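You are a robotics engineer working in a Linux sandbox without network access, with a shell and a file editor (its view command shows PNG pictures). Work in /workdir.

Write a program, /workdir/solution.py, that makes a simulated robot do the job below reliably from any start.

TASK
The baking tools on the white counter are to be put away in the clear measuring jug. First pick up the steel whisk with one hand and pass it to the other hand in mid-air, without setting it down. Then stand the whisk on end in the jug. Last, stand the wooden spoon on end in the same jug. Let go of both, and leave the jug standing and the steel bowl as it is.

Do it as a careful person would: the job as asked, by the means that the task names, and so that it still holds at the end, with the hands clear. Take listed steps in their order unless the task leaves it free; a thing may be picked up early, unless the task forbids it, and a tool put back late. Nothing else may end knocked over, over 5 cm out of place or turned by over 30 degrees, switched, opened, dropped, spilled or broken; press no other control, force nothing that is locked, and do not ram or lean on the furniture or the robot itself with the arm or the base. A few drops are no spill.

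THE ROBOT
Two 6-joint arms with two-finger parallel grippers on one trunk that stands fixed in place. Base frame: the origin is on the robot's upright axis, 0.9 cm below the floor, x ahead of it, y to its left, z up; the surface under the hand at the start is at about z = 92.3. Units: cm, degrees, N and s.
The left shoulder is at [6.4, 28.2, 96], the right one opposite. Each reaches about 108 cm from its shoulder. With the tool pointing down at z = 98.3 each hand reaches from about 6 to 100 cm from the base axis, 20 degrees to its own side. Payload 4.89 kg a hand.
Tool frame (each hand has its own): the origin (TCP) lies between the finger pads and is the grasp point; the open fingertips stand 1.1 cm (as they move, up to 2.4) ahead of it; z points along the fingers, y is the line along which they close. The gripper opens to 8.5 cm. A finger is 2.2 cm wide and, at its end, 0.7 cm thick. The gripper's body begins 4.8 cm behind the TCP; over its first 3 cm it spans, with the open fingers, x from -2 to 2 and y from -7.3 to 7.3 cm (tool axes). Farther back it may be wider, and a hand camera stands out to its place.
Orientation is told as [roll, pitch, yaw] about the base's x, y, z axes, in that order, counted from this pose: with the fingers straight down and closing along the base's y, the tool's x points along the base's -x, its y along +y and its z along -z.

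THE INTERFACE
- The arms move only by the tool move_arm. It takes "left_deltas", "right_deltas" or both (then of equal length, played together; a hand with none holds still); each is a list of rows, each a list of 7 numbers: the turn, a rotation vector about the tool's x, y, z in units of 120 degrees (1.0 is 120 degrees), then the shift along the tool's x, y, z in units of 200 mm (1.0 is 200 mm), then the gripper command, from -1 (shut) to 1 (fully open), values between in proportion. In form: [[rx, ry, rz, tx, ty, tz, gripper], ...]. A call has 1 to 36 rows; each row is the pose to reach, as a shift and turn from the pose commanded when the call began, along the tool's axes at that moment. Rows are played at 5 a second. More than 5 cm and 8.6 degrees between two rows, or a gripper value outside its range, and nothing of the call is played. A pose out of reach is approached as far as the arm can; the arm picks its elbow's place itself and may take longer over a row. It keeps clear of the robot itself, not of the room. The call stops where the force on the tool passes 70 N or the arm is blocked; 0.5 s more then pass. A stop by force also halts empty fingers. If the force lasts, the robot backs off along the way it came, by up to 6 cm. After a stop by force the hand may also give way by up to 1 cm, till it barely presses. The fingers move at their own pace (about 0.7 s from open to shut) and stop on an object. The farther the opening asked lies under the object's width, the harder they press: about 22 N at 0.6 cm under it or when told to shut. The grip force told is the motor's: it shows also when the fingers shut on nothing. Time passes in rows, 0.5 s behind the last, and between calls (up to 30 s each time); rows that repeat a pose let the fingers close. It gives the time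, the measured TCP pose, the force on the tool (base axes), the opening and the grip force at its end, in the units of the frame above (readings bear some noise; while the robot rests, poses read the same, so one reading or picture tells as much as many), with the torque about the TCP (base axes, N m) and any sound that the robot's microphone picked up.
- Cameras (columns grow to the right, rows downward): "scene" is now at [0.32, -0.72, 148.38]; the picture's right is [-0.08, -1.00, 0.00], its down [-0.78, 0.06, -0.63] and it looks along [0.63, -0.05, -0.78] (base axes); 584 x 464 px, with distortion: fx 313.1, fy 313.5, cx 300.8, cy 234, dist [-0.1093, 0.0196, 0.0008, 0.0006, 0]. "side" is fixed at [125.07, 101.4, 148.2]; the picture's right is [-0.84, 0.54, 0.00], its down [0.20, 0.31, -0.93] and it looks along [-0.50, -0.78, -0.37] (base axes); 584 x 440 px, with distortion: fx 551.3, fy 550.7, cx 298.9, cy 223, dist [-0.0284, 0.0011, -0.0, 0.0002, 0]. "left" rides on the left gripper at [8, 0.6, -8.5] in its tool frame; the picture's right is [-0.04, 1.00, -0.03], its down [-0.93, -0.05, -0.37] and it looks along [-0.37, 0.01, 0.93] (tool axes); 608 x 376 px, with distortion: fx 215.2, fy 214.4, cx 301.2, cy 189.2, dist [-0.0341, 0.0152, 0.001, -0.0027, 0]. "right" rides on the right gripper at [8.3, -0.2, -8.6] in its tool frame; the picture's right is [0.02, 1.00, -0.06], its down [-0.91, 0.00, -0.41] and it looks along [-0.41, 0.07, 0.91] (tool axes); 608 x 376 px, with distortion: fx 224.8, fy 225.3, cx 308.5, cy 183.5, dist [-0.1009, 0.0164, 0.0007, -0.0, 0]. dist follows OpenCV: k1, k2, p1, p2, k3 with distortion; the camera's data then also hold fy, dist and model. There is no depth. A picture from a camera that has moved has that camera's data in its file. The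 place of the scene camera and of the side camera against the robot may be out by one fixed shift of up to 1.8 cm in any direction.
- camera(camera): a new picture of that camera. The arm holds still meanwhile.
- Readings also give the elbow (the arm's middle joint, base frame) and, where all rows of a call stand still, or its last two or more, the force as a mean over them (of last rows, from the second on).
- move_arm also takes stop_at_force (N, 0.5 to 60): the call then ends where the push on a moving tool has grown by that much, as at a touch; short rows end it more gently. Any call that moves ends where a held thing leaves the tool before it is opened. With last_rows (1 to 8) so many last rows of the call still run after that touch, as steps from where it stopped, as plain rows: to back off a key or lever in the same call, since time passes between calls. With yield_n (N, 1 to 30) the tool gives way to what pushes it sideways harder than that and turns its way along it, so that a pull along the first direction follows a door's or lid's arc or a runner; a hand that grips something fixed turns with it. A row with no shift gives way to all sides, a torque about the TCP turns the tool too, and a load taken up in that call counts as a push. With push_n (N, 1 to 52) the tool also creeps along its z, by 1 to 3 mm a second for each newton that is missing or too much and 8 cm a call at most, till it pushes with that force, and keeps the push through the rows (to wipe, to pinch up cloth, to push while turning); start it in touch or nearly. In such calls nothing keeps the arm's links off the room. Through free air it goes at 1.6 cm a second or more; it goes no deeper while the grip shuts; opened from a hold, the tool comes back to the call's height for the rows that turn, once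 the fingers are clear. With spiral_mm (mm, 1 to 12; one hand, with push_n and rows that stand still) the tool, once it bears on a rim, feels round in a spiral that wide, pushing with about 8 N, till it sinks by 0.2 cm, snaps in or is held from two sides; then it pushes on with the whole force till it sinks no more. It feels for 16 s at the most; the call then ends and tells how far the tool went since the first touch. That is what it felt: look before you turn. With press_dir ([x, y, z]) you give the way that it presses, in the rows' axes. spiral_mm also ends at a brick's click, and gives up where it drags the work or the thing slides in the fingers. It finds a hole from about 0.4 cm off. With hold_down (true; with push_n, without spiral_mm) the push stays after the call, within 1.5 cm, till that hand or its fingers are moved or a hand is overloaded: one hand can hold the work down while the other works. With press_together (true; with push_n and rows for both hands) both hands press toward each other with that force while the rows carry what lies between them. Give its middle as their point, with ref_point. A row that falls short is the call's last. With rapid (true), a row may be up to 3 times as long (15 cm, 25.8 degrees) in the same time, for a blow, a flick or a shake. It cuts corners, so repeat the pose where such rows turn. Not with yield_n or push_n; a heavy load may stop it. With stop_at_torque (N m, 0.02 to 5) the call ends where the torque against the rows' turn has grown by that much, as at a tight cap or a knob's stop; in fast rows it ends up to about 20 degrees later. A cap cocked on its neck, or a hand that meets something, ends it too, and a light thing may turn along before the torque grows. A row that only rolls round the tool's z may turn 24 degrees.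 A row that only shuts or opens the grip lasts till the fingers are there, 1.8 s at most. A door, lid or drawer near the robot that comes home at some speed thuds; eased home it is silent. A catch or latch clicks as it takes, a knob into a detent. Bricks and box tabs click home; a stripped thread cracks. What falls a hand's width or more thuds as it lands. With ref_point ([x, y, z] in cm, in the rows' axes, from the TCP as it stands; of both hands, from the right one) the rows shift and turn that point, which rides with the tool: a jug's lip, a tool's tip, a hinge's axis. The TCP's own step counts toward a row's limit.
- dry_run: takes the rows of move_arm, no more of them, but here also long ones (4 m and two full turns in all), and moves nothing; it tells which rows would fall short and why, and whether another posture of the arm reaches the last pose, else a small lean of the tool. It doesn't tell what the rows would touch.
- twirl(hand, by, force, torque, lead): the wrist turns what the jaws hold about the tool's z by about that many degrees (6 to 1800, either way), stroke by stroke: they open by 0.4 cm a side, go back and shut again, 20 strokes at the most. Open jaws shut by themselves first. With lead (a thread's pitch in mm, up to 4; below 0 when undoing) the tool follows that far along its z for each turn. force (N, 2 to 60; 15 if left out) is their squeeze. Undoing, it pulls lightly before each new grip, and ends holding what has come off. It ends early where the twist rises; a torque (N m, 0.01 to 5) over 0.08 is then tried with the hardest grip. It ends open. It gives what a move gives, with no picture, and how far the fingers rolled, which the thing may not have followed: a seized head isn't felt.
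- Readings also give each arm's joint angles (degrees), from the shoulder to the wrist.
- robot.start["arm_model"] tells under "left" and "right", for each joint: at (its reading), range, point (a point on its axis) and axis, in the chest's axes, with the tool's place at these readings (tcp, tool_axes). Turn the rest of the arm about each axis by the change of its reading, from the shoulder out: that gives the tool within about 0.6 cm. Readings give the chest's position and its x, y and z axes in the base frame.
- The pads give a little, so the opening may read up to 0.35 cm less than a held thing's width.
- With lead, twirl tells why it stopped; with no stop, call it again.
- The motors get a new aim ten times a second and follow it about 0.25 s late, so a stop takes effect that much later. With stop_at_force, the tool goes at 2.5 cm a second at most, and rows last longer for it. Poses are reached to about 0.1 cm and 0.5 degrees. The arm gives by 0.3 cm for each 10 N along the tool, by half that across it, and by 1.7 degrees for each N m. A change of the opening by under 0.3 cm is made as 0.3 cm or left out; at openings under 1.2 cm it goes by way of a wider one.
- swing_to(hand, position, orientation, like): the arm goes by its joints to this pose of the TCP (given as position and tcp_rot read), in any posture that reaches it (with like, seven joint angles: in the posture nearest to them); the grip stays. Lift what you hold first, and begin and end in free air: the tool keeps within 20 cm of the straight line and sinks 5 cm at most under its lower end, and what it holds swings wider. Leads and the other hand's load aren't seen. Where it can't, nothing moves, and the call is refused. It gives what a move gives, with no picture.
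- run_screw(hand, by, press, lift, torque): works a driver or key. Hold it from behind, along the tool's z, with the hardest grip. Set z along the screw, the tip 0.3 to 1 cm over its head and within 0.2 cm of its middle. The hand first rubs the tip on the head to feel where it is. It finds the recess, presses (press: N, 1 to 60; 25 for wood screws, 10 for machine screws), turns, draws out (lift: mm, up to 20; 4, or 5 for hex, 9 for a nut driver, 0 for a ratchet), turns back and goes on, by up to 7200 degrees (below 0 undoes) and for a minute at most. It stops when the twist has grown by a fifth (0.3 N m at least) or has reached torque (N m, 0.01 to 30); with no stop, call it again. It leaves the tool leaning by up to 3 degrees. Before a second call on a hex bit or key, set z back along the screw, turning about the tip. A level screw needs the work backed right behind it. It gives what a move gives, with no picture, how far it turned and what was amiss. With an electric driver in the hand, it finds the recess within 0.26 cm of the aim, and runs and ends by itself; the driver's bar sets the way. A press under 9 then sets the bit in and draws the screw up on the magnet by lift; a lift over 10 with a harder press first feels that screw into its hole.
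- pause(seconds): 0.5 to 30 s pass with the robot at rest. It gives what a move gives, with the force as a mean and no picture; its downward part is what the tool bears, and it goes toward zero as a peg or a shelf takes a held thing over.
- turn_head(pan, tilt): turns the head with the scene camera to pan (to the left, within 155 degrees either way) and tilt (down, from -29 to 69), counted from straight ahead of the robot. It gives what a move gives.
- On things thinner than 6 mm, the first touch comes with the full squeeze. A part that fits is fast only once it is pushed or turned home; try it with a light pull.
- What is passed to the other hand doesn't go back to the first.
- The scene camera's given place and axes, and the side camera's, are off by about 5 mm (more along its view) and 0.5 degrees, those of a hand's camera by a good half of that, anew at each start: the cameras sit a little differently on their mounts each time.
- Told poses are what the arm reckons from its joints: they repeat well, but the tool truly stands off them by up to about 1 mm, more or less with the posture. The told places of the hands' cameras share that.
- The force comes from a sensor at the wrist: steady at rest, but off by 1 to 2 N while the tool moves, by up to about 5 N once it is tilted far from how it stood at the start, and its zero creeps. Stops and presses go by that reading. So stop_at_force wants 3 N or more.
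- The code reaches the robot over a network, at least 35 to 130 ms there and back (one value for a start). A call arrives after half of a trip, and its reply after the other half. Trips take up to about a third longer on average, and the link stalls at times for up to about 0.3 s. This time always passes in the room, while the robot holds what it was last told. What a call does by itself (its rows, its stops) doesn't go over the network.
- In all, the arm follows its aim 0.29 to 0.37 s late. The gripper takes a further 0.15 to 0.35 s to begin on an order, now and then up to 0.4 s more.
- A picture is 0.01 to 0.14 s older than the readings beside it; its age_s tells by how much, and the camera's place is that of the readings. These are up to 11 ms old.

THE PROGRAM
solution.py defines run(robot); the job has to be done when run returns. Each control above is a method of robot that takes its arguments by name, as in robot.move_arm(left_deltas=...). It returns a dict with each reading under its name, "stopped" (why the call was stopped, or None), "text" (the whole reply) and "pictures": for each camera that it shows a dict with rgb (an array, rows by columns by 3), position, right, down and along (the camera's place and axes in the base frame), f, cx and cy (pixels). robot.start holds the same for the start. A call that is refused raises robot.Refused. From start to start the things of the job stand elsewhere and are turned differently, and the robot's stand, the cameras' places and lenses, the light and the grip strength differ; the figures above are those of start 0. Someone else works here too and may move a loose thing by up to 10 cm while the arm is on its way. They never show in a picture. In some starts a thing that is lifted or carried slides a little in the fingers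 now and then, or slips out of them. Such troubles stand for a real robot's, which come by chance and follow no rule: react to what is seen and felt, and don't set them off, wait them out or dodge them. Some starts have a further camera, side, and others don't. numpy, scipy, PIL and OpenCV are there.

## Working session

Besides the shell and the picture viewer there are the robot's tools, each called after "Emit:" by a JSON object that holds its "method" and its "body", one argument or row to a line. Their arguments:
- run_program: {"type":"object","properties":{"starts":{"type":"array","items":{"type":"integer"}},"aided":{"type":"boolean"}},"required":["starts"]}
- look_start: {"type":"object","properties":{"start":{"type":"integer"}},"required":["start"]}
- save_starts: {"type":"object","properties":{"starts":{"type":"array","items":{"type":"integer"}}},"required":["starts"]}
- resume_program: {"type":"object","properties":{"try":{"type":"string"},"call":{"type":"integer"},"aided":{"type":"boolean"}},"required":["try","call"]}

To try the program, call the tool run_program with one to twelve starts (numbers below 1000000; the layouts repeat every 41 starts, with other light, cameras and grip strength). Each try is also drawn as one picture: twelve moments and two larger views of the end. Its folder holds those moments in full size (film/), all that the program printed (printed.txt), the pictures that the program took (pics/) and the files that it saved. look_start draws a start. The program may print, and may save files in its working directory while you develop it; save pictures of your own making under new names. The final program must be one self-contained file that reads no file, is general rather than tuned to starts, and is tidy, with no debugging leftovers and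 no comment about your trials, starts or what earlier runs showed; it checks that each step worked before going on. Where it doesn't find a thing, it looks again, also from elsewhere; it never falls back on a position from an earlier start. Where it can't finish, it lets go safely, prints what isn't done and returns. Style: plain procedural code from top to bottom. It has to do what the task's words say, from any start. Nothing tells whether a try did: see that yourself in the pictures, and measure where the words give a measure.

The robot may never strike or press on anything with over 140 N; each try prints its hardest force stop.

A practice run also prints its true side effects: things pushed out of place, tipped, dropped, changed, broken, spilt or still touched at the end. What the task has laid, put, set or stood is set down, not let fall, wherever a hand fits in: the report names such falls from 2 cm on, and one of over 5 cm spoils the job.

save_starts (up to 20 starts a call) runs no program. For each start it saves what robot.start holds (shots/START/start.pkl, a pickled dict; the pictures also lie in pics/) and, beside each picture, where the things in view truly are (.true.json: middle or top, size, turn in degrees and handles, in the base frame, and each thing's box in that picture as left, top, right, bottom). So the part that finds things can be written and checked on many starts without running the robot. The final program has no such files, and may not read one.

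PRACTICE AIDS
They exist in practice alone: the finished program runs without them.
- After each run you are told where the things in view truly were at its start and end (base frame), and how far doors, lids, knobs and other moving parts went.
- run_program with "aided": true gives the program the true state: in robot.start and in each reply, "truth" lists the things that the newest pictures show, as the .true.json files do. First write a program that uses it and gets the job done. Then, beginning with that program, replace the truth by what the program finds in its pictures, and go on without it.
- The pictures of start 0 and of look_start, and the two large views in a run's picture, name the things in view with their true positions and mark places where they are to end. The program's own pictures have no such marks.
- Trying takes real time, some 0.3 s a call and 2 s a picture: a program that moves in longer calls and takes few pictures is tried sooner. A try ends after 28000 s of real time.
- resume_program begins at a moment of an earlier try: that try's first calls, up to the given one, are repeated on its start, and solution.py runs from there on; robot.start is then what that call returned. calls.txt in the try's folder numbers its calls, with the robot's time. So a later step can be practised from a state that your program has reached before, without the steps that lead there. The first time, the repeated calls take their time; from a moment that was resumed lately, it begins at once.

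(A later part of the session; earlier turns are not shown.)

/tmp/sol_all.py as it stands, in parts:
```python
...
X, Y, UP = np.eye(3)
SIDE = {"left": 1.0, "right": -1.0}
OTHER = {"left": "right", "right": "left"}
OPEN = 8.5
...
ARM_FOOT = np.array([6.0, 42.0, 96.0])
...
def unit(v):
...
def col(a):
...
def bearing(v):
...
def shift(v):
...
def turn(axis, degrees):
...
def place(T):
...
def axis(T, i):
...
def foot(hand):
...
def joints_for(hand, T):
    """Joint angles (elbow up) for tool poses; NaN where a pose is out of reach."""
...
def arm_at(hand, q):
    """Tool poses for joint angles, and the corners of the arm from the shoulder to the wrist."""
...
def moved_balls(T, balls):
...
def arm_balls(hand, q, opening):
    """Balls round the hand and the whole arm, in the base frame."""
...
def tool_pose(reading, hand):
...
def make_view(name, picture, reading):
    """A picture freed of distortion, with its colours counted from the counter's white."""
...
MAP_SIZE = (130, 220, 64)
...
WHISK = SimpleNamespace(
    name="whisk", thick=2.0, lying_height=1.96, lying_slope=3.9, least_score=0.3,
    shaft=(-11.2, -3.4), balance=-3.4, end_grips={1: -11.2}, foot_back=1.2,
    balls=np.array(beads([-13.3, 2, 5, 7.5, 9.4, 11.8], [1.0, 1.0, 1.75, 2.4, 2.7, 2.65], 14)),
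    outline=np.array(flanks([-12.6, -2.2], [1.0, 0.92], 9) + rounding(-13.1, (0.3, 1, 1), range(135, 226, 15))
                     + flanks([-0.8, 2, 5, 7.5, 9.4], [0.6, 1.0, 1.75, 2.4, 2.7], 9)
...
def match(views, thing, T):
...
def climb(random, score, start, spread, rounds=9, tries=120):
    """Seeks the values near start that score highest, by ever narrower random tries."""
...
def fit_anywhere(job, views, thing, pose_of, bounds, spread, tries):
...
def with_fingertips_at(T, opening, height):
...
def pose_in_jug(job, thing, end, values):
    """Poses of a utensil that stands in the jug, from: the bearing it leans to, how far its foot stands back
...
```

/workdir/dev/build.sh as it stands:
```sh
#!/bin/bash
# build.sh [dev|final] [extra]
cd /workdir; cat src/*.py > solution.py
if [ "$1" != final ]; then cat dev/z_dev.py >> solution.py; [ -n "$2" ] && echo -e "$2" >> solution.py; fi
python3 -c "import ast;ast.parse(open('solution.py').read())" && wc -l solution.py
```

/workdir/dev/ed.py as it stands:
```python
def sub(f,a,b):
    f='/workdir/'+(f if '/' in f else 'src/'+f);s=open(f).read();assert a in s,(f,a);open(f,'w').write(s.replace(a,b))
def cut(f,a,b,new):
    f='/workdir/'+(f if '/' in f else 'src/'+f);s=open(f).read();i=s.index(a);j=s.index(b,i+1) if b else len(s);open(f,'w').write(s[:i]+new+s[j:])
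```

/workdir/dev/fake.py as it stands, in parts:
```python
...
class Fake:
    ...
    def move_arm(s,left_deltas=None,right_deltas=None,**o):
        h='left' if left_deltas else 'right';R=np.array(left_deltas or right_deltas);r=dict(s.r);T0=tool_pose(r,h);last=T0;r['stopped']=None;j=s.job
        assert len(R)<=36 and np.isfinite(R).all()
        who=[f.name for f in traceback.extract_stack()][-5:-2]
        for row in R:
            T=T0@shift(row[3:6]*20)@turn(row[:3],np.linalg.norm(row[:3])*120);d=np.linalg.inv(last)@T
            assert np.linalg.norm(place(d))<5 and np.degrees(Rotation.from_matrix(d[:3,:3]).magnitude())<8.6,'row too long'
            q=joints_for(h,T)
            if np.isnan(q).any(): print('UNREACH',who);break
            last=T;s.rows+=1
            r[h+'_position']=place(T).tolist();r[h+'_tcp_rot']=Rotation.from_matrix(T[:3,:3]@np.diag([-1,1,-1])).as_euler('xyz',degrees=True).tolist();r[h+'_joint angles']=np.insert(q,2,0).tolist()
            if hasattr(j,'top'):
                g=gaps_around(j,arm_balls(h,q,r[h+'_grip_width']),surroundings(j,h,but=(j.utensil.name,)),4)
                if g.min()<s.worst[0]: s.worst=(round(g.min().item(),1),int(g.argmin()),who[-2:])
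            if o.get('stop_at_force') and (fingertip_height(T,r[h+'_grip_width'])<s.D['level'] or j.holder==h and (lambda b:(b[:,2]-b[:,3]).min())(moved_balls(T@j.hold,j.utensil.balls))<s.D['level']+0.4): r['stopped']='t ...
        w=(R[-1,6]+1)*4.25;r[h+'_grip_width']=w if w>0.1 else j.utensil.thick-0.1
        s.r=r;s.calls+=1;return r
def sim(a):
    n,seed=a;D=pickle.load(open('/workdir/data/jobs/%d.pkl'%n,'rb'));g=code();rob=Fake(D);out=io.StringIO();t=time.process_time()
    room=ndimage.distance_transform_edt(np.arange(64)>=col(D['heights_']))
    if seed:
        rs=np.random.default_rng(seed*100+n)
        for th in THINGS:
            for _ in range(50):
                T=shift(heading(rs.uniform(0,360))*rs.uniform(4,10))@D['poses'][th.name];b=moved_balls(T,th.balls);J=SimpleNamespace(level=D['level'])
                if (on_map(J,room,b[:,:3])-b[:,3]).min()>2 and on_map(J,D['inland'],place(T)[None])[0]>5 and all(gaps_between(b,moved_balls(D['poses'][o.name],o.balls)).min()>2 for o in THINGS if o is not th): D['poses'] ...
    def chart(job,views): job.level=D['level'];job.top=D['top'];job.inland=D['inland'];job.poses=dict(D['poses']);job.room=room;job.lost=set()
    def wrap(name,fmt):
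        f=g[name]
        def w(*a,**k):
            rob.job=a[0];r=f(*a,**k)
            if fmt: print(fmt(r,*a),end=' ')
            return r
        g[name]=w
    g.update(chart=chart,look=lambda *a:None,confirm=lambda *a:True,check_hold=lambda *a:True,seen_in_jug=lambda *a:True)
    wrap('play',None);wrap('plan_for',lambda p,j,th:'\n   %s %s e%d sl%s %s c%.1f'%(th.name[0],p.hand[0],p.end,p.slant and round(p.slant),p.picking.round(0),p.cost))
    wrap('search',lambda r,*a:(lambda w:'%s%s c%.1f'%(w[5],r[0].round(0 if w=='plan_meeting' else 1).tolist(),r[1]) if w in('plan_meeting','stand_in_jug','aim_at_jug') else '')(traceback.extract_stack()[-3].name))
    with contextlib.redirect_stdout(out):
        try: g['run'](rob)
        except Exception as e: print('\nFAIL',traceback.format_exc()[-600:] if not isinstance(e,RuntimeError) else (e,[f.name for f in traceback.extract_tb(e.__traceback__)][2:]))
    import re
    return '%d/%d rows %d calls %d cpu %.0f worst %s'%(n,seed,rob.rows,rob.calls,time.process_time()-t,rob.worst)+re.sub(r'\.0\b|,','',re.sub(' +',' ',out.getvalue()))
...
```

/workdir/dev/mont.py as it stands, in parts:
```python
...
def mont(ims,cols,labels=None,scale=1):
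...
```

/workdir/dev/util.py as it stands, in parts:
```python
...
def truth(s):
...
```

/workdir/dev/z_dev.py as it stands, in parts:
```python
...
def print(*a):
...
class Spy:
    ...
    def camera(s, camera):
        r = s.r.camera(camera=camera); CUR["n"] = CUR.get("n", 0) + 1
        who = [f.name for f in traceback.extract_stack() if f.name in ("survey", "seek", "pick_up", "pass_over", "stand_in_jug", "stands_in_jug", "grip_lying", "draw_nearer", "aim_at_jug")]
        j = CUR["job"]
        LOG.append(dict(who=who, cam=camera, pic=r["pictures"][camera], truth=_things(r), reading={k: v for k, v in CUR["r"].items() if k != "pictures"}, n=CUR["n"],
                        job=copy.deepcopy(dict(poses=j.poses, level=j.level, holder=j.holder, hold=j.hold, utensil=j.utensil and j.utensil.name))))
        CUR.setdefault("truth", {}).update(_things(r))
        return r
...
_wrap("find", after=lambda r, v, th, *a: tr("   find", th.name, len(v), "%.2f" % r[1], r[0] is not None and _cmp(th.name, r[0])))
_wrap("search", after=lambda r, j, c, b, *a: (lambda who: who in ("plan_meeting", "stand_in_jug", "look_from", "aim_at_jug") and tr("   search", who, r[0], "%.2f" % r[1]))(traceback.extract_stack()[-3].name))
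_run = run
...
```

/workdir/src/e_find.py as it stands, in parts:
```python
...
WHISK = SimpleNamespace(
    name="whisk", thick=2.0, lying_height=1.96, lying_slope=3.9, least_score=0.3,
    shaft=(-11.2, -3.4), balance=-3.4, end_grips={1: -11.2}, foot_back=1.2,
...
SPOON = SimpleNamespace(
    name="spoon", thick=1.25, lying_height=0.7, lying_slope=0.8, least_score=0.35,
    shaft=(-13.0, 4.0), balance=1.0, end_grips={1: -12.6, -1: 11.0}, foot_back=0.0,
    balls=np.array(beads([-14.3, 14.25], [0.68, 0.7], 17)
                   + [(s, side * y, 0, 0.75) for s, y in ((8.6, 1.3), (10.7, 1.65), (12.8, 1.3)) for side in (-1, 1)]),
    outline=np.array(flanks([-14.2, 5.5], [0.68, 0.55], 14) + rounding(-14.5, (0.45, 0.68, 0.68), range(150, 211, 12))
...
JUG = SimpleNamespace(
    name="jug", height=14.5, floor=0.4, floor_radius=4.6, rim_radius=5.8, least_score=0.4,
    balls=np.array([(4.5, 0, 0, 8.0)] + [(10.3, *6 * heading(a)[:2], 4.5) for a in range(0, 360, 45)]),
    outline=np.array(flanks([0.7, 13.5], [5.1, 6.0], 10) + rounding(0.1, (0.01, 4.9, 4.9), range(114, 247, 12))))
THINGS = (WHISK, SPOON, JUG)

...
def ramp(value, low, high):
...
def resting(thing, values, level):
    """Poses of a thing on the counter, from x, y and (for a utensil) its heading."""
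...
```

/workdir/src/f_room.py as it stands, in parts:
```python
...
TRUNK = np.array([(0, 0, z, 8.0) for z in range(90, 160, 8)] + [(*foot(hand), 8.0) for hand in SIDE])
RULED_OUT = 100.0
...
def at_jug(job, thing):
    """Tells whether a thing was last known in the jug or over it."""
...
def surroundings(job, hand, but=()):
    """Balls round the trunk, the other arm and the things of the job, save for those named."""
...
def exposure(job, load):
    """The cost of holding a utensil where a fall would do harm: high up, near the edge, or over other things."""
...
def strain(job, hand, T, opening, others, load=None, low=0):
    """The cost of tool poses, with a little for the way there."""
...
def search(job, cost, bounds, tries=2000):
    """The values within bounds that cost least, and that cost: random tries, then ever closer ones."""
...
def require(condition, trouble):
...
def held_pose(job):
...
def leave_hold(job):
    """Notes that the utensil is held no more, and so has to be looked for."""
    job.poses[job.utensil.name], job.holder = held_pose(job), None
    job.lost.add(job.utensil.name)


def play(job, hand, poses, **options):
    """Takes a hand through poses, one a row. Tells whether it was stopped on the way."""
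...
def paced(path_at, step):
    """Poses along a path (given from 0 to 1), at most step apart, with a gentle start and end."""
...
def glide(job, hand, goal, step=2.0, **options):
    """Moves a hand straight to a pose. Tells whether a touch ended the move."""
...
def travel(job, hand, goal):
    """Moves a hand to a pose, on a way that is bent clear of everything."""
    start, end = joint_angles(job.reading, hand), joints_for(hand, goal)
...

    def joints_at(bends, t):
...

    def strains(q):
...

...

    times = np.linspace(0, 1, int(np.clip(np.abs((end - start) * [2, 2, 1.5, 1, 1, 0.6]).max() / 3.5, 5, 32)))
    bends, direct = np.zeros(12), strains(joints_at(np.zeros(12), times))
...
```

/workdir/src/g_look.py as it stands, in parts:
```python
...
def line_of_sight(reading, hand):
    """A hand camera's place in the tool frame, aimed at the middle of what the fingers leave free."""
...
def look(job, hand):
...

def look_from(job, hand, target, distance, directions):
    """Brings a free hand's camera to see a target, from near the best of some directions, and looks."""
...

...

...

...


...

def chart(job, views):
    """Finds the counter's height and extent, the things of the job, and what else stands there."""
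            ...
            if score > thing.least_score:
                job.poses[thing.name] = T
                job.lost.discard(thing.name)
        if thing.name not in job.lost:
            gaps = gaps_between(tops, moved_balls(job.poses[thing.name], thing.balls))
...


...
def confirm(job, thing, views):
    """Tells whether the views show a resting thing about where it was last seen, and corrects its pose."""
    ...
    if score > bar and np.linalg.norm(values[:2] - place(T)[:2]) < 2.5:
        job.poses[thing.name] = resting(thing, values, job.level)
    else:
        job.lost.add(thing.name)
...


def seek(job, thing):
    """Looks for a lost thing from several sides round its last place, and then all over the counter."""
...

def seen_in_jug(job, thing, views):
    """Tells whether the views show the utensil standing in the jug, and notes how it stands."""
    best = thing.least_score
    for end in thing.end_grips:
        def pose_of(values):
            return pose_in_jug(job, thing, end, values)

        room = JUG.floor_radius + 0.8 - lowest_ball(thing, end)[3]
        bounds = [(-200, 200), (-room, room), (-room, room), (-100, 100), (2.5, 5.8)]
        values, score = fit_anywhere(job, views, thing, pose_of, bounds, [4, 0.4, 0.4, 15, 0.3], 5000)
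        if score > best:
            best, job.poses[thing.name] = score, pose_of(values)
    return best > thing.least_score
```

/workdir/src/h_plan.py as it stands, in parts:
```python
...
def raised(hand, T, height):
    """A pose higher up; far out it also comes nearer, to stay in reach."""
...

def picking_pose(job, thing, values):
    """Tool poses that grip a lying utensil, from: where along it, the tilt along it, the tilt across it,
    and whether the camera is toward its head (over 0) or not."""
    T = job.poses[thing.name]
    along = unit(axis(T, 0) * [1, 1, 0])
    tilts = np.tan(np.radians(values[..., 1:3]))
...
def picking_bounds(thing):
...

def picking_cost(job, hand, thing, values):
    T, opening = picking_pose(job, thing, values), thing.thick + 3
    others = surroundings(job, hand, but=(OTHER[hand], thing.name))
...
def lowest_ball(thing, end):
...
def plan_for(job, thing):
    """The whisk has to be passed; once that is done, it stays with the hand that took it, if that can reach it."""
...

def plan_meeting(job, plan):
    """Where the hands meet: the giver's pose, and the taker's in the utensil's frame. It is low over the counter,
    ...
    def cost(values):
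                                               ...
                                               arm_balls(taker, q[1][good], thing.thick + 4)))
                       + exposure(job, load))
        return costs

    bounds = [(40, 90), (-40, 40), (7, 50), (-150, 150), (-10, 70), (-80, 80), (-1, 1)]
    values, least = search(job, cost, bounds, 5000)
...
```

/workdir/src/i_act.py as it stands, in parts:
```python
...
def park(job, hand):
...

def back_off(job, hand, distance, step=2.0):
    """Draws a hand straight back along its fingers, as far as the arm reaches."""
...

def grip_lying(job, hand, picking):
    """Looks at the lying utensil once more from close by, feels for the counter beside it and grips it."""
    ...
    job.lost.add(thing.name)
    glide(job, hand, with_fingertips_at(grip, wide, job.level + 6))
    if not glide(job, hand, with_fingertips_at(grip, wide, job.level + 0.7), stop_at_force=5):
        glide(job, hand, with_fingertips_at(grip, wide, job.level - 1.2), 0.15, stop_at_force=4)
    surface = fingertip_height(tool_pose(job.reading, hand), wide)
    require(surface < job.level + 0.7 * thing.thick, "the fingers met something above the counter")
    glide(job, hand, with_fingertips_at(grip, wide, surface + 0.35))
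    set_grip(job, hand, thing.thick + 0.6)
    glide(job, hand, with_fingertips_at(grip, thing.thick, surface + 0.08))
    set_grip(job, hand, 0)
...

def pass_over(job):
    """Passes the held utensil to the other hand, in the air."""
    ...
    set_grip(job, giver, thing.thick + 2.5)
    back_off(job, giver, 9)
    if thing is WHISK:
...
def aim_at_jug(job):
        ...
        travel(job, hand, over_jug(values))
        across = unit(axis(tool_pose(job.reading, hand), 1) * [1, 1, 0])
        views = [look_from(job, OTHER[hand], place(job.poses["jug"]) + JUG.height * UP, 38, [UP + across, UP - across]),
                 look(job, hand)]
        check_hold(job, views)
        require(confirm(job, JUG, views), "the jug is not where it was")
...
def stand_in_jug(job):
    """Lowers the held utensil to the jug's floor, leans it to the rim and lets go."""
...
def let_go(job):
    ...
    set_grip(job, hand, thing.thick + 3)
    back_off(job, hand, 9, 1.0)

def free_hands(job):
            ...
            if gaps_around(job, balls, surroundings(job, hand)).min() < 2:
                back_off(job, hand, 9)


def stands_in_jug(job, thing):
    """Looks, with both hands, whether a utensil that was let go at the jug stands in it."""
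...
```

```bash
cd /workdir && cat > dev/injug2.py <<'E'
import sys;sys.path.insert(0,'/workdir/dev')
from pics import *
from multiprocessing import Pool
cv2.setNumThreads(1)
def mv(e): return make_view(e['cam'],e['pic'],e['reading'])
def tryfit(E,jug,bounds):
    job=SimpleNamespace(poses={'jug':jug},random=np.random.default_rng(0));V=[mv(e) for e in E]
    po=lambda v:pose_in_jug(job,WHISK,1,v)
    v,s=fit_anywhere(job,V,WHISK,po,bounds,[4,.4,.4,15,.3],2000);T=po(v)
    h=E[-1]['truth'].get('whisk',E[0]['truth'].get('whisk',{})).get('handles',[[0,0,0]])[0]
    return v,s,np.linalg.norm(place(T)-8*axis(T,0)-h),[float(match([x],WHISK,T)) for x in V]
def one(d):
    L=pickle.load(open(d,'rb'));E=[e for e in L if 'stands_in_jug' in e['who']][:4];A=[e for e in L if 'aim_at_jug' in e['who']]
    B=[(-200,200),(1.5,3.2),(-1,1),(0,1),(4,5.5)]
    o='%-3s'%d.split('/')[3][9:];jug=E[0]['job']['poses']['jug']
    v,s,err,each=tryfit(E[:2],jug,B);o+=' in %.2f e%.1f %s %s'%(s,err,v[[1,2,4]].round(1),np.array(each))
    if len(E)>3 and len(A)>2:
        for X_ in (A[-2:],E[2:]):
            v,s,err,each=tryfit(X_,jug,B);o+=' | %.2f e%.1f'%(s,err)
    o+=' || empty %.2f'%tryfit(A[:2],jug,B)[1]
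    S=[e for e in L if 'survey' in e['who']][:16]
    o+=' %.2f %.2f'%(tryfit(S[14:],jug,B)[1],tryfit(S[10:12],jug,B)[1])
    return o
if __name__=='__main__':
    with Pool(2) as p: print('\n'.join(p.map(one,sorted(glob.glob('/workdir/runs/01*/dev.pkl')))))
E
OMP_NUM_THREADS=1 python3 dev/injug2.py
```

```text
0   in 0.43 e0.4 [3.  1.  4.5] [0.38 0.44] | 0.52 e0.8 | 0.35 e0.3 || empty 0.14 0.02 0.02
1   in 0.30 e0.4 [ 2.5 -0.3  4.8] [0.22 0.28] || empty 0.07 0.03 -0.02
10  in 0.47 e0.7 [3.1 0.4 4. ] [0.3  0.59] | 0.44 e0.9 | 0.43 e0.4 || empty 0.07 0.05 0.02
11  in 0.33 e1.3 [2.3 1.  4.4] [0.33 0.33] | 0.34 e1.4 | 0.25 e1.7 || empty 0.11 0.07 0.04
18  in 0.38 e0.4 [3.  0.4 4.5] [0.43 0.33] | 0.25 e0.7 | 0.32 e1.2 || empty 0.16 0.09 0.07
2   in 0.15 e1.1 [1.7 0.8 5.4] [0.17 0.02] || empty 0.11 0.05 0.01
3   in 0.32 e0.9 [2.9 0.8 4.8] [0.3  0.34] | 0.45 e0.8 | 0.32 e0.6 || empty 0.11 0.03 0.02
4   in 0.54 e1.2 [1.  0.1 5.2] [0.53 0.52] | 0.42 e0.6 | 0.45 e1.0 || empty 0.01 0.07 0.05
6   in 0.37 e0.1 [ 3.1 -0.1  4. ] [0.24 0.5 ] | 0.28 e0.5 | 0.23 e0.2 || empty 0.05 0.01 0.04
8   in 0.36 e0.6 [ 2.8 -0.7  4.2] [0.32 0.39] | 0.44 e0.3 | 0.36 e0.4 || empty 0.03 0.09 0.07
9   in 0.41 e0.4 [2.8 0.6 4.4] [0.35 0.46] | 0.40 e0.8 | 0.29 e0.8 || empty 0.10 0.04 0.03
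```

```bash
cd /workdir && python3 - <<'E'
import sys;sys.path.insert(0,'/workdir/dev')
from util import *
for s in (21,23,31,35,37,40):
    T=truth(s);print(s,[(k,v.get('centre') or v.get('top'),v.get('yaw')) for k,v in T.items()])
I=[cv2.imread(f) for s in (23,) for f in sorted(glob.glob('/workdir/shots/%d/pics/*.png'%s))]
cv2.imwrite('/tmp/a.png',mont(I,2,['']*len(I)))
E
```

```text
21 [('whisk', [47.6, 35.0, 94.6], -19.0), ('jug', [51.7, 87.0, 92.4], -131.0), ('wooden spoon', [43.5, 57.3, 92.8], 154.0), ('mild mustard bottle', [73.1, 53.0, 101.2], -91.0), ('measuring jug', [50.8, 85.8, 99.2], -131.0)]
23 [('whisk', [78.6, 39.6, 93.1], -56.0), ('jug', [71.8, 76.4, 90.8], -19.0), ('wooden spoon', [59.8, 60.0, 91.2], -175.0), ('gingerbread ornament', [57.2, 35.4, 98.5], -41.0), ('measuring jug', [73.2, 75.9, 97.7], -19.0), ('top peninsula drawer', [49.3, 65.1, 76.1], None)]
31 [('whisk', [68.6, -6.8, 93.5], -92.0), ('jug', [98.5, 13.7, 91.2], 162.0), ('wooden spoon', [82.3, -24.6, 91.6], 25.0)]
35 [('whisk', [58.1, -12.1, 93.4], -139.0), ('jug', [85.7, 22.4, 91.2], -39.0), ('wooden spoon', [76.7, -22.0, 91.5], -128.0)]
37 [('whisk', [63.6, 6.7, 94.7], 53.0), ('jug', [94.1, 14.2, 92.4], 73.0), ('wooden spoon', [66.0, -16.5, 92.8], -132.0), ('steel mixing bowl', [98.4, -28.2, 98.3], -8.0)]
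40 [('whisk', [56.3, -11.6, 93.8], 25.0), ('jug', [85.4, 7.6, 91.5], 6.0), ('wooden spoon', [61.2, -28.2, 91.9], -162.0), ('lid', [77.2, -13.3, 100.7], 36.0), ('spice jar', [77.2, -13.3, 96.2], 36.0)]
```

View /tmp/a.png

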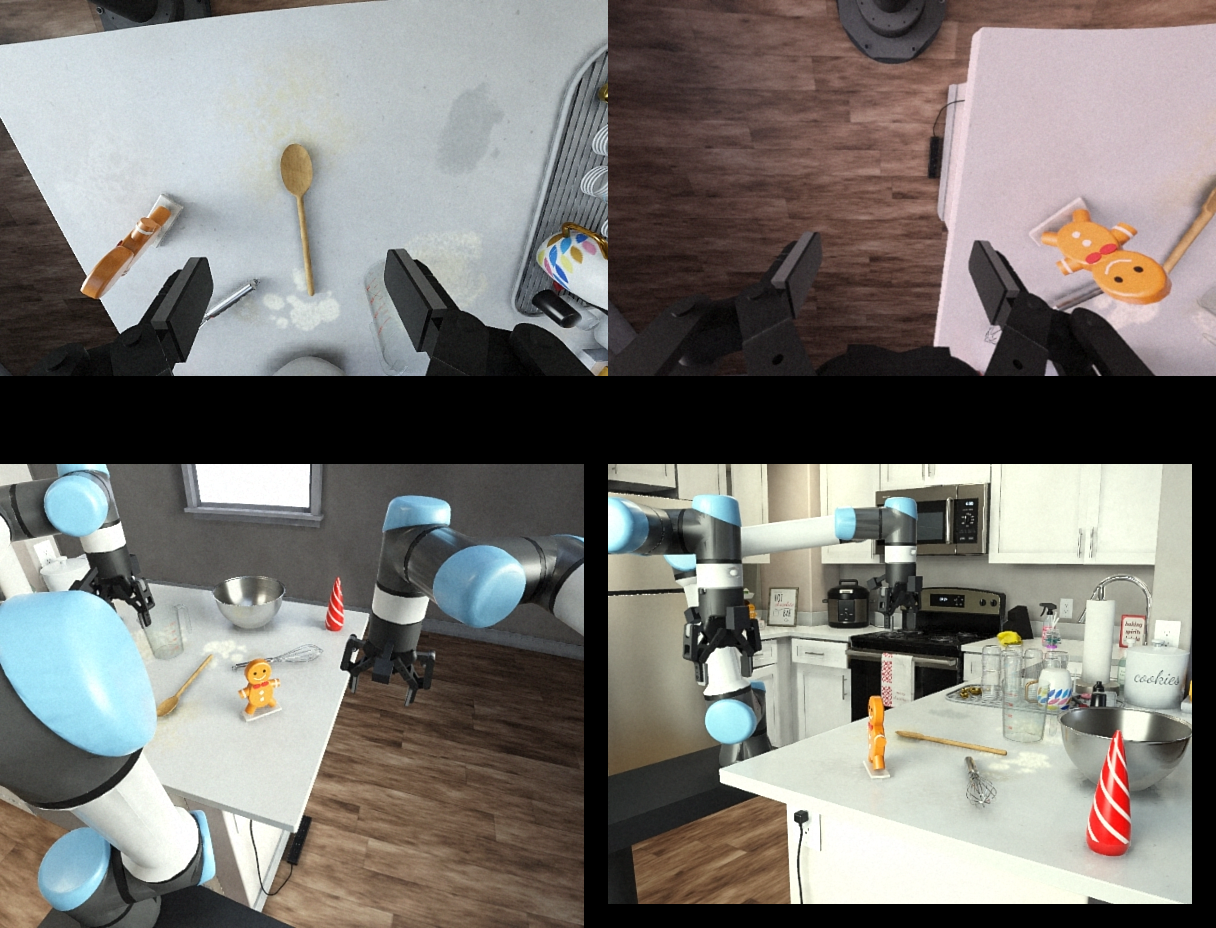

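```bash
cd /workdir && cp -r src /tmp/src_010 && PYTHONPATH=dev python3 - <<'E'
from ed import *
# --- things
sub('e_find.py','lying_slope=3.9, least_score=0.3,','lying_slope=3.9, least_score=0.3, least_in_jug=0.2,')
sub('e_find.py','lying_slope=0.8, least_score=0.35,','lying_slope=0.8, least_score=0.35, least_in_jug=0.3,')
sub('e_find.py','THINGS = (WHISK, SPOON, JUG)','UTENSILS = (WHISK, SPOON)\nTHINGS = (WHISK, SPOON, JUG)')

# --- holding
sub('f_room.py','''    """Notes that the utensil is held no more, and so has to be looked for."""
    job.poses[job.utensil.name], job.holder = held_pose(job), None
    job.lost.add(job.utensil.name)
''','''    """Notes that the utensil is held no more. It has to be looked for, and so has what it may have pushed."""
    job.poses[job.utensil.name], job.holder = held_pose(job), None
    job.lost.add(job.utensil.name)
    if at_jug(job, job.utensil):
        job.lost, job.done = job.lost | job.done, set()
''')

# --- looking
sub('g_look.py','''def chart(job, views):''','''def note(job, thing, T):
    """Notes where a thing rests; what stands in the jug goes along with it."""
    if thing is JUG:
        for name in job.done:
            job.poses[name] = shift(place(T) - place(job.poses["jug"])) @ job.poses[name]
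    job.poses[thing.name] = T
    job.lost.discard(thing.name)


def chart(job, views):''')
sub('g_look.py','''                job.poses[thing.name] = T
                job.lost.discard(thing.name)
''','''                note(job, thing, T)
''')
sub('g_look.py','''        job.poses[thing.name] = resting(thing, values, job.level)
    else:''','''        note(job, thing, resting(thing, values, job.level))
    else:''')
cut('g_look.py','def seen_in_jug',None,'''def seen_in_jug(job, thing, views):
    """Tells whether the views show the utensil standing in the jug, and notes how it stands."""
    best = thing.least_in_jug
    for end in thing.end_grips:
        def pose_of(values):
            return pose_in_jug(job, thing, end, values)

        room = JUG.floor_radius + 0.8 - lowest_ball(thing, end)[3]
        bounds = [(-200, 200), (2 * thing.foot_back - 1, room), (-room, room), (-100, 100), (4, 5.5)]
        values, score = fit_anywhere(job, views, thing, pose_of, bounds, [4, 0.4, 0.4, 15, 0.3], 5000)
        if score > best:
            best, job.poses[thing.name] = score, pose_of(values)
    return best > thing.least_in_jug


def check_jug(job):
    """Looks, with both hands and from several sides, which of the utensils let go at the jug stand in it."""
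    for steepness in (1.5, 0.8, 3.0):
        unseen = [thing for thing in UTENSILS if thing.name in job.lost and at_jug(job, thing)]
        if job.holder or not unseen:
            return
        spot, across = place(job.poses["jug"]) + 12 * UP, unit(np.cross(axis(job.poses[unseen[0].name], 0), UP))
        hands = sorted(SIDE, key=lambda hand: np.linalg.norm(job.reading[hand + "_position"] - spot))
        views = [look_from(job, hand, spot, 36, steepness * UP + [across, -across]) for hand in hands]
        if not confirm(job, JUG, views):
            seek(job, JUG)
        job.done |= {thing.name for thing in unseen if seen_in_jug(job, thing, views)}
        job.lost -= job.done
''')

# --- planning
sub('h_plan.py','''def picking_pose(job, thing, values):
    """Tool poses that grip a lying utensil, from: where along it, the tilt along it, the tilt across it,
    and whether the camera is toward its head (over 0) or not."""
    T = job.poses[thing.name]
''','''def picking_pose(job, thing, values, moved=np.eye(4)):
    """Tool poses that grip a lying utensil, from: where along it, the tilt along it, the tilt across it,
    and whether the camera is toward its head (over 0) or not."""
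    T = moved @ job.poses[thing.name]
''')
sub('h_plan.py','''def picking_cost(job, hand, thing, values):
    T, opening = picking_pose(job, thing, values), thing.thick + 3''','''def picking_cost(job, hand, thing, values, moved=np.eye(4)):
    T, opening = picking_pose(job, thing, values, moved), thing.thick + 3''')
sub('h_plan.py','''def plan_meeting(job, plan):''','''def plan_slide(job, thing):
    """A hand, its grip and its path to slide a lying utensil over the counter into the other hand's reach."""
    hand = min(SIDE, key=lambda hand: np.linalg.norm(foot(hand) - place(job.poses[thing.name])))
    picking, first = search(job, lambda values: picking_cost(job, hand, thing, values), picking_bounds(thing))
    grip, others = picking_pose(job, thing, picking), surroundings(job, hand, but=(OTHER[hand], thing.name))

    def moved(values, t):
        way = (col(t) * values[..., :3] + col(4 * t * (1 - t)) * values[..., 3:6]) * [1, 1, 0]
        return shift(place(grip) + way) @ turn(UP, t * values[..., 2] + 4 * t * (1 - t) * values[..., 5]) @ shift(-place(grip))

    def cost(values):
        costs = picking_cost(job, OTHER[hand], thing, values[:, 6:], moved(values, 1))
        for t in np.linspace(0.1, 1, 10):
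            load = moved_balls(moved(values, t) @ job.poses[thing.name], thing.balls)
            costs += 0.3 * (strain(job, hand, moved(values, t) @ grip, thing.thick, others, load, len(thing.balls) + 4)
                            + exposure(job, load))
        return costs + np.linalg.norm(values[:, :6] / [20, 20, 90, 20, 20, 90], axis=-1)

    bounds = [(-40, 40), (-40, 40), (-120, 120), (-8, 8), (-8, 8), (-25, 25)]
    values, second = search(job, cost, bounds + picking_bounds(thing), 4000)
    require(first + second < RULED_OUT, "the %s is out of reach" % thing.name)
    return hand, picking, lambda t: moved(values, t)


def plan_meeting(job, plan):''')
sub('h_plan.py','''                       + exposure(job, load))
        return costs

    bounds = [(40, 90)''','''                       + exposure(job, load) + ramp(np.linalg.norm(place(T) - foot(taker), axis=-1), 78, 100))
        return costs

    bounds = [(40, 90)''')

# --- acting
sub('i_act.py','''def back_off(''','''def rise(job):
    for hand in SIDE:
        T = tool_pose(job.reading, hand)
        glide(job, hand, raised(hand, T, max(ARM_FOOT[2] + 33 - place(T)[2], 1)), 4.0)


def stand_clear(job):
    for hand in SIDE:
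        park(job, hand)


def back_off(''')
sub('i_act.py','''def pass_over(job):''','''def slide_nearer(job):
    """Slides the utensil to where the other hand can pick it up; it does not leave the counter."""
    job.lost.add(job.utensil.name)
    hand, picking, moved = plan_slide(job, job.utensil)
    grip_lying(job, hand, picking)
    grip = tool_pose(job.reading, hand)
    play(job, hand, paced(lambda t: moved(t) @ grip, 1.0), stop_at_force=8)
    let_go(job)


def pass_over(job):''')
cut('i_act.py','def stands_in_jug',None,'''def lay_down(job):
    """Lays the held utensil on a free part of the counter."""
    thing, hand = job.utensil, job.holder
    park(job, OTHER[hand])
    others = surroundings(job, hand)

    def tool_at(values, height):
        return resting(thing, values, job.level + height) @ turn(X, values[..., 3]) @ np.linalg.inv(job.hold)

    def cost(values):
        load = moved_balls(tool_at(values, 6) @ job.hold, thing.balls)
        return (strain(job, hand, tool_at(values, 6), thing.thick, others, load) + 3 * exposure(job, load)
                + strain(job, hand, tool_at(values, 1), thing.thick + 3, others, low=4))

    values, least = search(job, cost, [(25, 105), (-60, 90), (-200, 200), (-200, 200)], 4000)
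    require(least < RULED_OUT, "there is no room to lay the %s down" % thing.name)
    travel(job, hand, tool_at(values, 6))
    require(glide(job, hand, tool_at(values, -2), 0.4, stop_at_force=4), "the counter was not felt")
    let_go(job)


def put_away(job):
    """Takes the next utensil from where it now is, lying or held, into the jug."""
    if "jug" in job.lost:
        seek(job, JUG)
    if job.holder is None:
        job.utensil = SPOON if "whisk" in job.done else WHISK
        if job.utensil.name in job.lost:
            stand_clear(job)
            seek(job, job.utensil)
        job.plan = plan_for(job, job.utensil)
        if job.plan.cost >= RULED_OUT:
            return slide_nearer(job)
        grip_lying(job, job.plan.hand, job.plan.picking)
        glide(job, job.holder, raised(job.holder, tool_pose(job.reading, job.holder), 8))
    if job.plan.slant and job.holder == job.plan.hand:
        pass_over(job)
    stand_in_jug(job)
''')
open('/workdir/src/j_run.py','w').write('''

def attempt(job, step):
    try:
        step(job)
    except (RuntimeError, job.robot.Refused) as trouble:
        print("Trouble:", trouble)


def run(robot):
    start = robot.start
    job = SimpleNamespace(
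        robot=robot, reading=start, random=np.random.default_rng(0), opening={hand: OPEN for hand in SIDE},
        sight={hand: line_of_sight(start, hand) for hand in SIDE},
        ahead=(bearing(np.add(start["left_position"], start["right_position"])) + start["head pan, tilt"][0]) / 2,
        level=ARM_FOOT[2], room=np.full(MAP_SIZE, 50.0), top=None, inland=None,
        poses={}, lost={thing.name for thing in THINGS}, done=set(),
        utensil=None, plan=None, holder=None, hold=None, taker=None)
    attempt(job, rise)
    setbacks_with_hold = 0
    for _ in range(14):
        attempt(job, put_away if setbacks_with_hold < 3 else lay_down)
        setbacks_with_hold = setbacks_with_hold + 1 if job.holder else 0
        attempt(job, free_hands)
        attempt(job, check_jug)
        if len(job.done) == len(UTENSILS):
            break
    if job.holder:
        attempt(job, lay_down)
    attempt(job, stand_clear)
    for thing in UTENSILS:
        print(("Done: the %s stands" if thing.name in job.done else "Not done: the %s does not stand") % thing.name, "in the jug.")
''')
sub('dev/z_dev.py','"stands_in_jug", "grip_lying"','"check_jug", "grip_lying"')
sub('dev/z_dev.py','who in ("plan_meeting", ','who in ("plan_meeting", "plan_slide", "lay_down", ')
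sub('dev/fake.py',"if hasattr(j,'top'):","if j.top is not None and j.utensil:")
sub('dev/fake.py',"w in('plan_meeting',","w in('plan_meeting','plan_slide','lay_down',")
sub('dev/jugpics.py',"'stands_in_jug'","'check_jug'")
E
OMP_NUM_THREADS=1 timeout 550 python3 dev/fake.py 0 > /tmp/f0.txt 2>&1; grep -c "Done: the spoon" /tmp/f0.txt; grep -E "Trouble|FAIL|UNREACH|Not done|Error" /tmp/f0.txt | cut -c1-250 | head -20; grep -o "^[0-9]*/0.*worst (-[^]]*" /tmp/f0.txt
```

```text
36
 w r e1 sl39 [-3. -3. 2. 1.] c2 m[67 -2 14 -136 35 -30 1] c2.5 t[-200 1.2 0.1 -78 3.6 0.2] c0.8 Trouble: there is no free way for the arm
1/0 rows 547 calls 71 cpu 6 worst (-0.0, 1, ['glide', 'w'
8/0 rows 575 calls 72 cpu 6 worst (-5.3, 8, ['glide', 'w'
21/0 rows 592 calls 74 cpu 7 worst (-0.4, 37, ['glide', 'w'
```

```bash
cd /workdir && grep -B1 -A2 "Trouble" /tmp/f0.txt | cut -c1-250; grep -A3 "^8/0\|^21/0" /tmp/f0.txt | cut -c1-250; PYTHONPATH=dev python3 - <<'E'
from ed import *
sub('dev/fake.py',"who=[f.name for f in traceback.extract_stack()][-5:-2]","who=[f.name+':%d'%f.lineno for f in traceback.extract_stack() if f.name not in ('w','play','move_arm')][-3:]")
sub('dev/fake.py',"int(g.argmin()),who[-2:])","int(g.argmin()),h,arm_balls(h,q,r[h+'_grip_width'])[g.argmin()].round(0).tolist(),who[-3:])")
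sub('dev/fake.py',"    with contextlib.redirect_stdout(out):","""    def att(job,step):
        try: step(job)
        except RuntimeError as e: print('Trouble:',e,[f.name for f in traceback.extract_tb(e.__traceback__) if f.name!='w'][1:-1])
    g['attempt']=att
    if os.environ.get('HOOK'): exec(open(os.environ['HOOK']).read(),dict(globals(),g=g,D=D,rob=rob))
    with contextlib.redirect_stdout(out):""")
E
OMP_NUM_THREADS=1 python3 dev/fake.py 0 8 21 22 | cut -c1-300
```

```text
1/0 rows 547 calls 71 cpu 6 worst (-0.0, 1, ['glide', 'w']) 
 w r e1 sl39 [-3. -3. 2. 1.] c2 m[67 -2 14 -136 35 -30 1] c2.5 t[-200 1.2 0.1 -78 3.6 0.2] c0.8 Trouble: there is no free way for the arm
t[143.3 1.2 0 -100.2 3.6 0.2] c0.8 
 s r e-1 slNone [ 2. -12. 1. -1.] c7.8 t[184 -0.8 3.5 48.4 4 0.9] c6.1 Done: the whisk stands in the jug.
8/0 rows 575 calls 72 cpu 6 worst (-5.3, 8, ['glide', 'w']) 
 w r e1 sl39 [-3. -4. -1. 1.] c1.7 m[61 -1 15 -140 33 -34 1] c2 t[-200 1.2 0.1 -91.2 3.6 0.2] c0.8 
 s l e-1 slNone [ 4. -30. 1. 0.] c7.9 t[200 -1 3.5 42.2 3.8 0.3] c6.3 Done: the whisk stands in the jug.
Done: the spoon stands in the jug.
--
21/0 rows 592 calls 74 cpu 7 worst (-0.4, 37, ['glide', 'w']) 
 w r e1 sl39 [ -3. -18. 4. 1.] c2.1 m[70 -0 11 -76 8 31 -1] c1.8 t[176.5 1.2 0 -56 3.6 0.2] c0.8 
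 s l e1 slNone [-11. 20. 2. 0.] c5.4 t[-46.1 -0.9 -3.5 61 4 0.1] c4.5 Done: the whisk stands in the jug.
Done: the spoon stands in the jug.
8/0 rows 575 calls 72 cpu 7 worst (-5.3, 8, 'right', [66.0, 19.0, 124.0, 2.0], ['free_hands:1280', 'back_off:1150', 'glide:724']) 
 w r e1 sl39 [-3. -4. -1. 1.] c1.7 m[61 -1 15 -140 33 -34 1] c2 t[-200 1.2 0.1 -91.2 3.6 0.2] c0.8 
 s l e-1 slNone [ 4. -30. 1. 0.] c7.9 t[200 -1 3.5 42.2 3.8 0.3] c6.3 Done: the whisk stands in the jug.
Done: the spoon stands in the jug.

21/0 rows 592 calls 74 cpu 7 worst (-0.4, 37, 'left', [50.0, 52.0, 125.0, 4.0], ['let_go:1269', 'back_off:1150', 'glide:724']) 
 w r e1 sl39 [ -3. -18. 4. 1.] c2.1 m[70 -0 11 -76 8 31 -1] c1.8 t[176.5 1.2 0 -56 3.6 0.2] c0.8 
 s l e1 slNone [-11. 20. 2. 0.] c5.4 t[-46.1 -0.9 -3.5 61 4 0.1] c4.5 Done: the whisk stands in the jug.
Done: the spoon stands in the jug.

22/0 rows 593 calls 79 cpu 7 worst (2.9, 0, 'right', [80.0, -6.0, 105.0, 1.0], ['put_away:1316', 'grip_lying:1158', 'travel:755']) 
 w r e1 sl39 [-3. -6. 2. 0.] c1.5 m[58 -19 17 -138 39 -21 0] c2.3 t[111.4 1.2 0.1 200 3.6 0.2] c0.6 
 s r e-1 sl56 [ 2. 9. -1. 1.] c5.4 m[64 -14 18 -139 21 40 1] c2.4 t[-22.2 -1 3.4 -69 3.9 0.4] c3.8 Done: the whisk stands in the jug.
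Done: the spoon stands in the jug.
```

```bash
cd /workdir && PYTHONPATH=dev python3 - <<'E'
from ed import *
cut('f_room.py','    times = np.linspace(0, 1, int(np.clip(',None,'''    count = int(np.clip(np.abs((end - start) * [2, 2, 1.5, 1, 1, 0.6]).max() / 3.5, 5, 32))
    lifts = np.array([[0, -a, -b * a, -a - b * a, 0, 0] * 2 for a in (0, 6, 12, 20, 30) for b in (-1, 0)], float)
    for effort in (1, 1.5, 2):
        times = np.linspace(0, 1, int(effort * count))
        bends, direct = np.zeros(12), strains(joints_at(np.zeros(12), times))
        if direct.max() > direct[[0, -1]].max() + 0.15:
            spread = effort * np.array([7, 7, 9, 14, 14, 14] * 2)
            bends, _ = climb(job.random, lambda b: -cost(b), lifts[cost(lifts).argmin()], spread, int(8 * effort), 30)
        _, free_stretches = ndimage.label(strains(joints_at(bends, np.linspace(0, 1, 80))) < RULED_OUT)
        if free_stretches == 1:
            break
    require(free_stretches == 1, "there is no free way for the arm")
    play(job, hand, paced(lambda t: arm_at(hand, joints_at(bends, t))[0], 3.2 if job.holder == hand else 4.0))
''')
sub('g_look.py','''def look_from(job, hand, target, distance, directions):''','''def look_from(job, hand, target, distance, directions, keep_off=TRUNK):''')
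sub('g_look.py','''    others = surroundings(job, hand)
    screens''','''    others = np.concatenate([surroundings(job, hand), keep_off])
    screens''')
cut('i_act.py','def back_off(','def grip_lying','''def back_off(job, hand, step=2.0):
    """Draws a hand straight back along its fingers, to where it has most room."""
    poses = tool_pose(job.reading, hand) @ shift(-col(np.arange(10)) * UP)
    glide(job, hand, poses[strain(job, hand, poses, job.opening[hand], surroundings(job, hand)).argmin()], step)


''')
sub('i_act.py','back_off(job, giver, 9)','back_off(job, giver)')
sub('i_act.py','back_off(job, hand, 9, 1.0)','back_off(job, hand, 1.0)')
sub('i_act.py','back_off(job, hand, 9)','back_off(job, hand)')
sub('i_act.py','''        across = unit(axis(tool_pose(job.reading, hand), 1) * [1, 1, 0])
        views = [look_from(job, OTHER[hand], place(job.poses["jug"]) + JUG.height * UP, 38, [UP + across, UP - across]),
                 look(job, hand)]
''','''        later = pose_in_jug(job, thing, end, values) @ np.linalg.inv(job.hold) @ shift(-col([0, 9]) * UP)
        lane = np.nan_to_num(arm_balls(hand, joints_for(hand, later), OPEN).reshape(-1, 4))
        rim, across = place(job.poses["jug"]) + JUG.height * UP, unit(axis(later[0], 1) * [1, 1, 0])
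        views = [look_from(job, OTHER[hand], rim, 38, UP + [across, -across], lane), look(job, hand)]
''')
sub('i_act.py','''    glide(job, hand, with_fingertips_at(grip, wide, job.level + 6))
''','''    glide(job, hand, with_fingertips_at(grip, wide, job.level + 6))
    look(job, hand)
''')
sub('i_act.py','''    glide(job, hand, with_fingertips_at(grip, wide, surface + 0.35))
''','''    glide(job, hand, with_fingertips_at(grip, wide, surface + 0.35))
    look(job, hand)
''')
E
OMP_NUM_THREADS=1 timeout 550 python3 dev/fake.py 1 > /tmp/f1.txt 2>&1; cat > dev/fsum.sh <<'E'
echo $(grep -c "Done: the spoon" $1) of $(grep -c " rows " $1); awk '/ rows /{n=$1} /Trouble|FAIL|UNREACH|Not done|Error|Warn| s\[| o\[/{print n, substr($0,1,260)}' $1 | head -${2:-20}; grep -o "^[0-9]*/[0-9]* .*worst (\(-\|0\.[0-4]\).*" $1
E
bash dev/fsum.sh /tmp/f1.txt
```

```text
35 of 36
2/1  s l e1 slNone [-11. 0. 0. 0.] c2000000 s[-12.3 -0 0 0.1] c2000000 s[-26.8 1.3 36.5 -8 -5.5 10.5 0.8 -2.8 -0.4 0.9] c600003.8 Trouble: the spoon is out of reach ['put_away' 'slide_nearer' 'plan_slide']
2/1 FAIL score = find(views thing job.level near) if len(views) > 1 else (None 0)
2/1 AttributeError: 'NoneType' object has no attribute 'colour'
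7/1  s r e-1 sl40 [0. 8. 0. 1.] c4 m[58 -13 14 -120 35 50 1] c2.1 t[53.5 -1 -3.4 -117.5 4 0.4] c3.3 Trouble: there is no free way for the arm ['put_away' 'stand_in_jug' 'aim_at_jug' 'travel']
11/1 rows 568 calls 72 cpu 7 worst (-0.4, 0, 'left', [92.0, 13.0, 107.0, 1.0], ['let_go:1277', 'back_off:1155', 'glide:724']) 
30/1 rows 639 calls 80 cpu 7 worst (-1.0, 4, 'left', [95.0, 15.0, 119.0, 2.0], ['put_away:1328', 'stand_in_jug:1268', 'glide:724']) 
33/1 rows 582 calls 73 cpu 6 worst (-0.3, 1, 'right', [91.0, 16.0, 117.0, 1.0], ['put_away:1328', 'stand_in_jug:1259', 'glide:724']) 
```

```bash
cd /workdir && bash dev/build.sh dev && rm -rf runs/00[4-9]*/film runs/00[4-9]*/pics && (nohup timeout 3000 bash -c 'while true; do echo $(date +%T) $(free -m | awk "/Mem/{print \$3}") $(ps -eo rss,comm --sort=-rss | head -14 | tail -13 | awk "\$1>50000{printf \"%d \", \$1/1024}"); sleep 3; done' > /tmp/mem.log 2>&1 &) ; sleep 1; df -h /workdir | tail -1
```

```text
1438 solution.py
/dev/vda        252G  2.8G   79G   4% /
```

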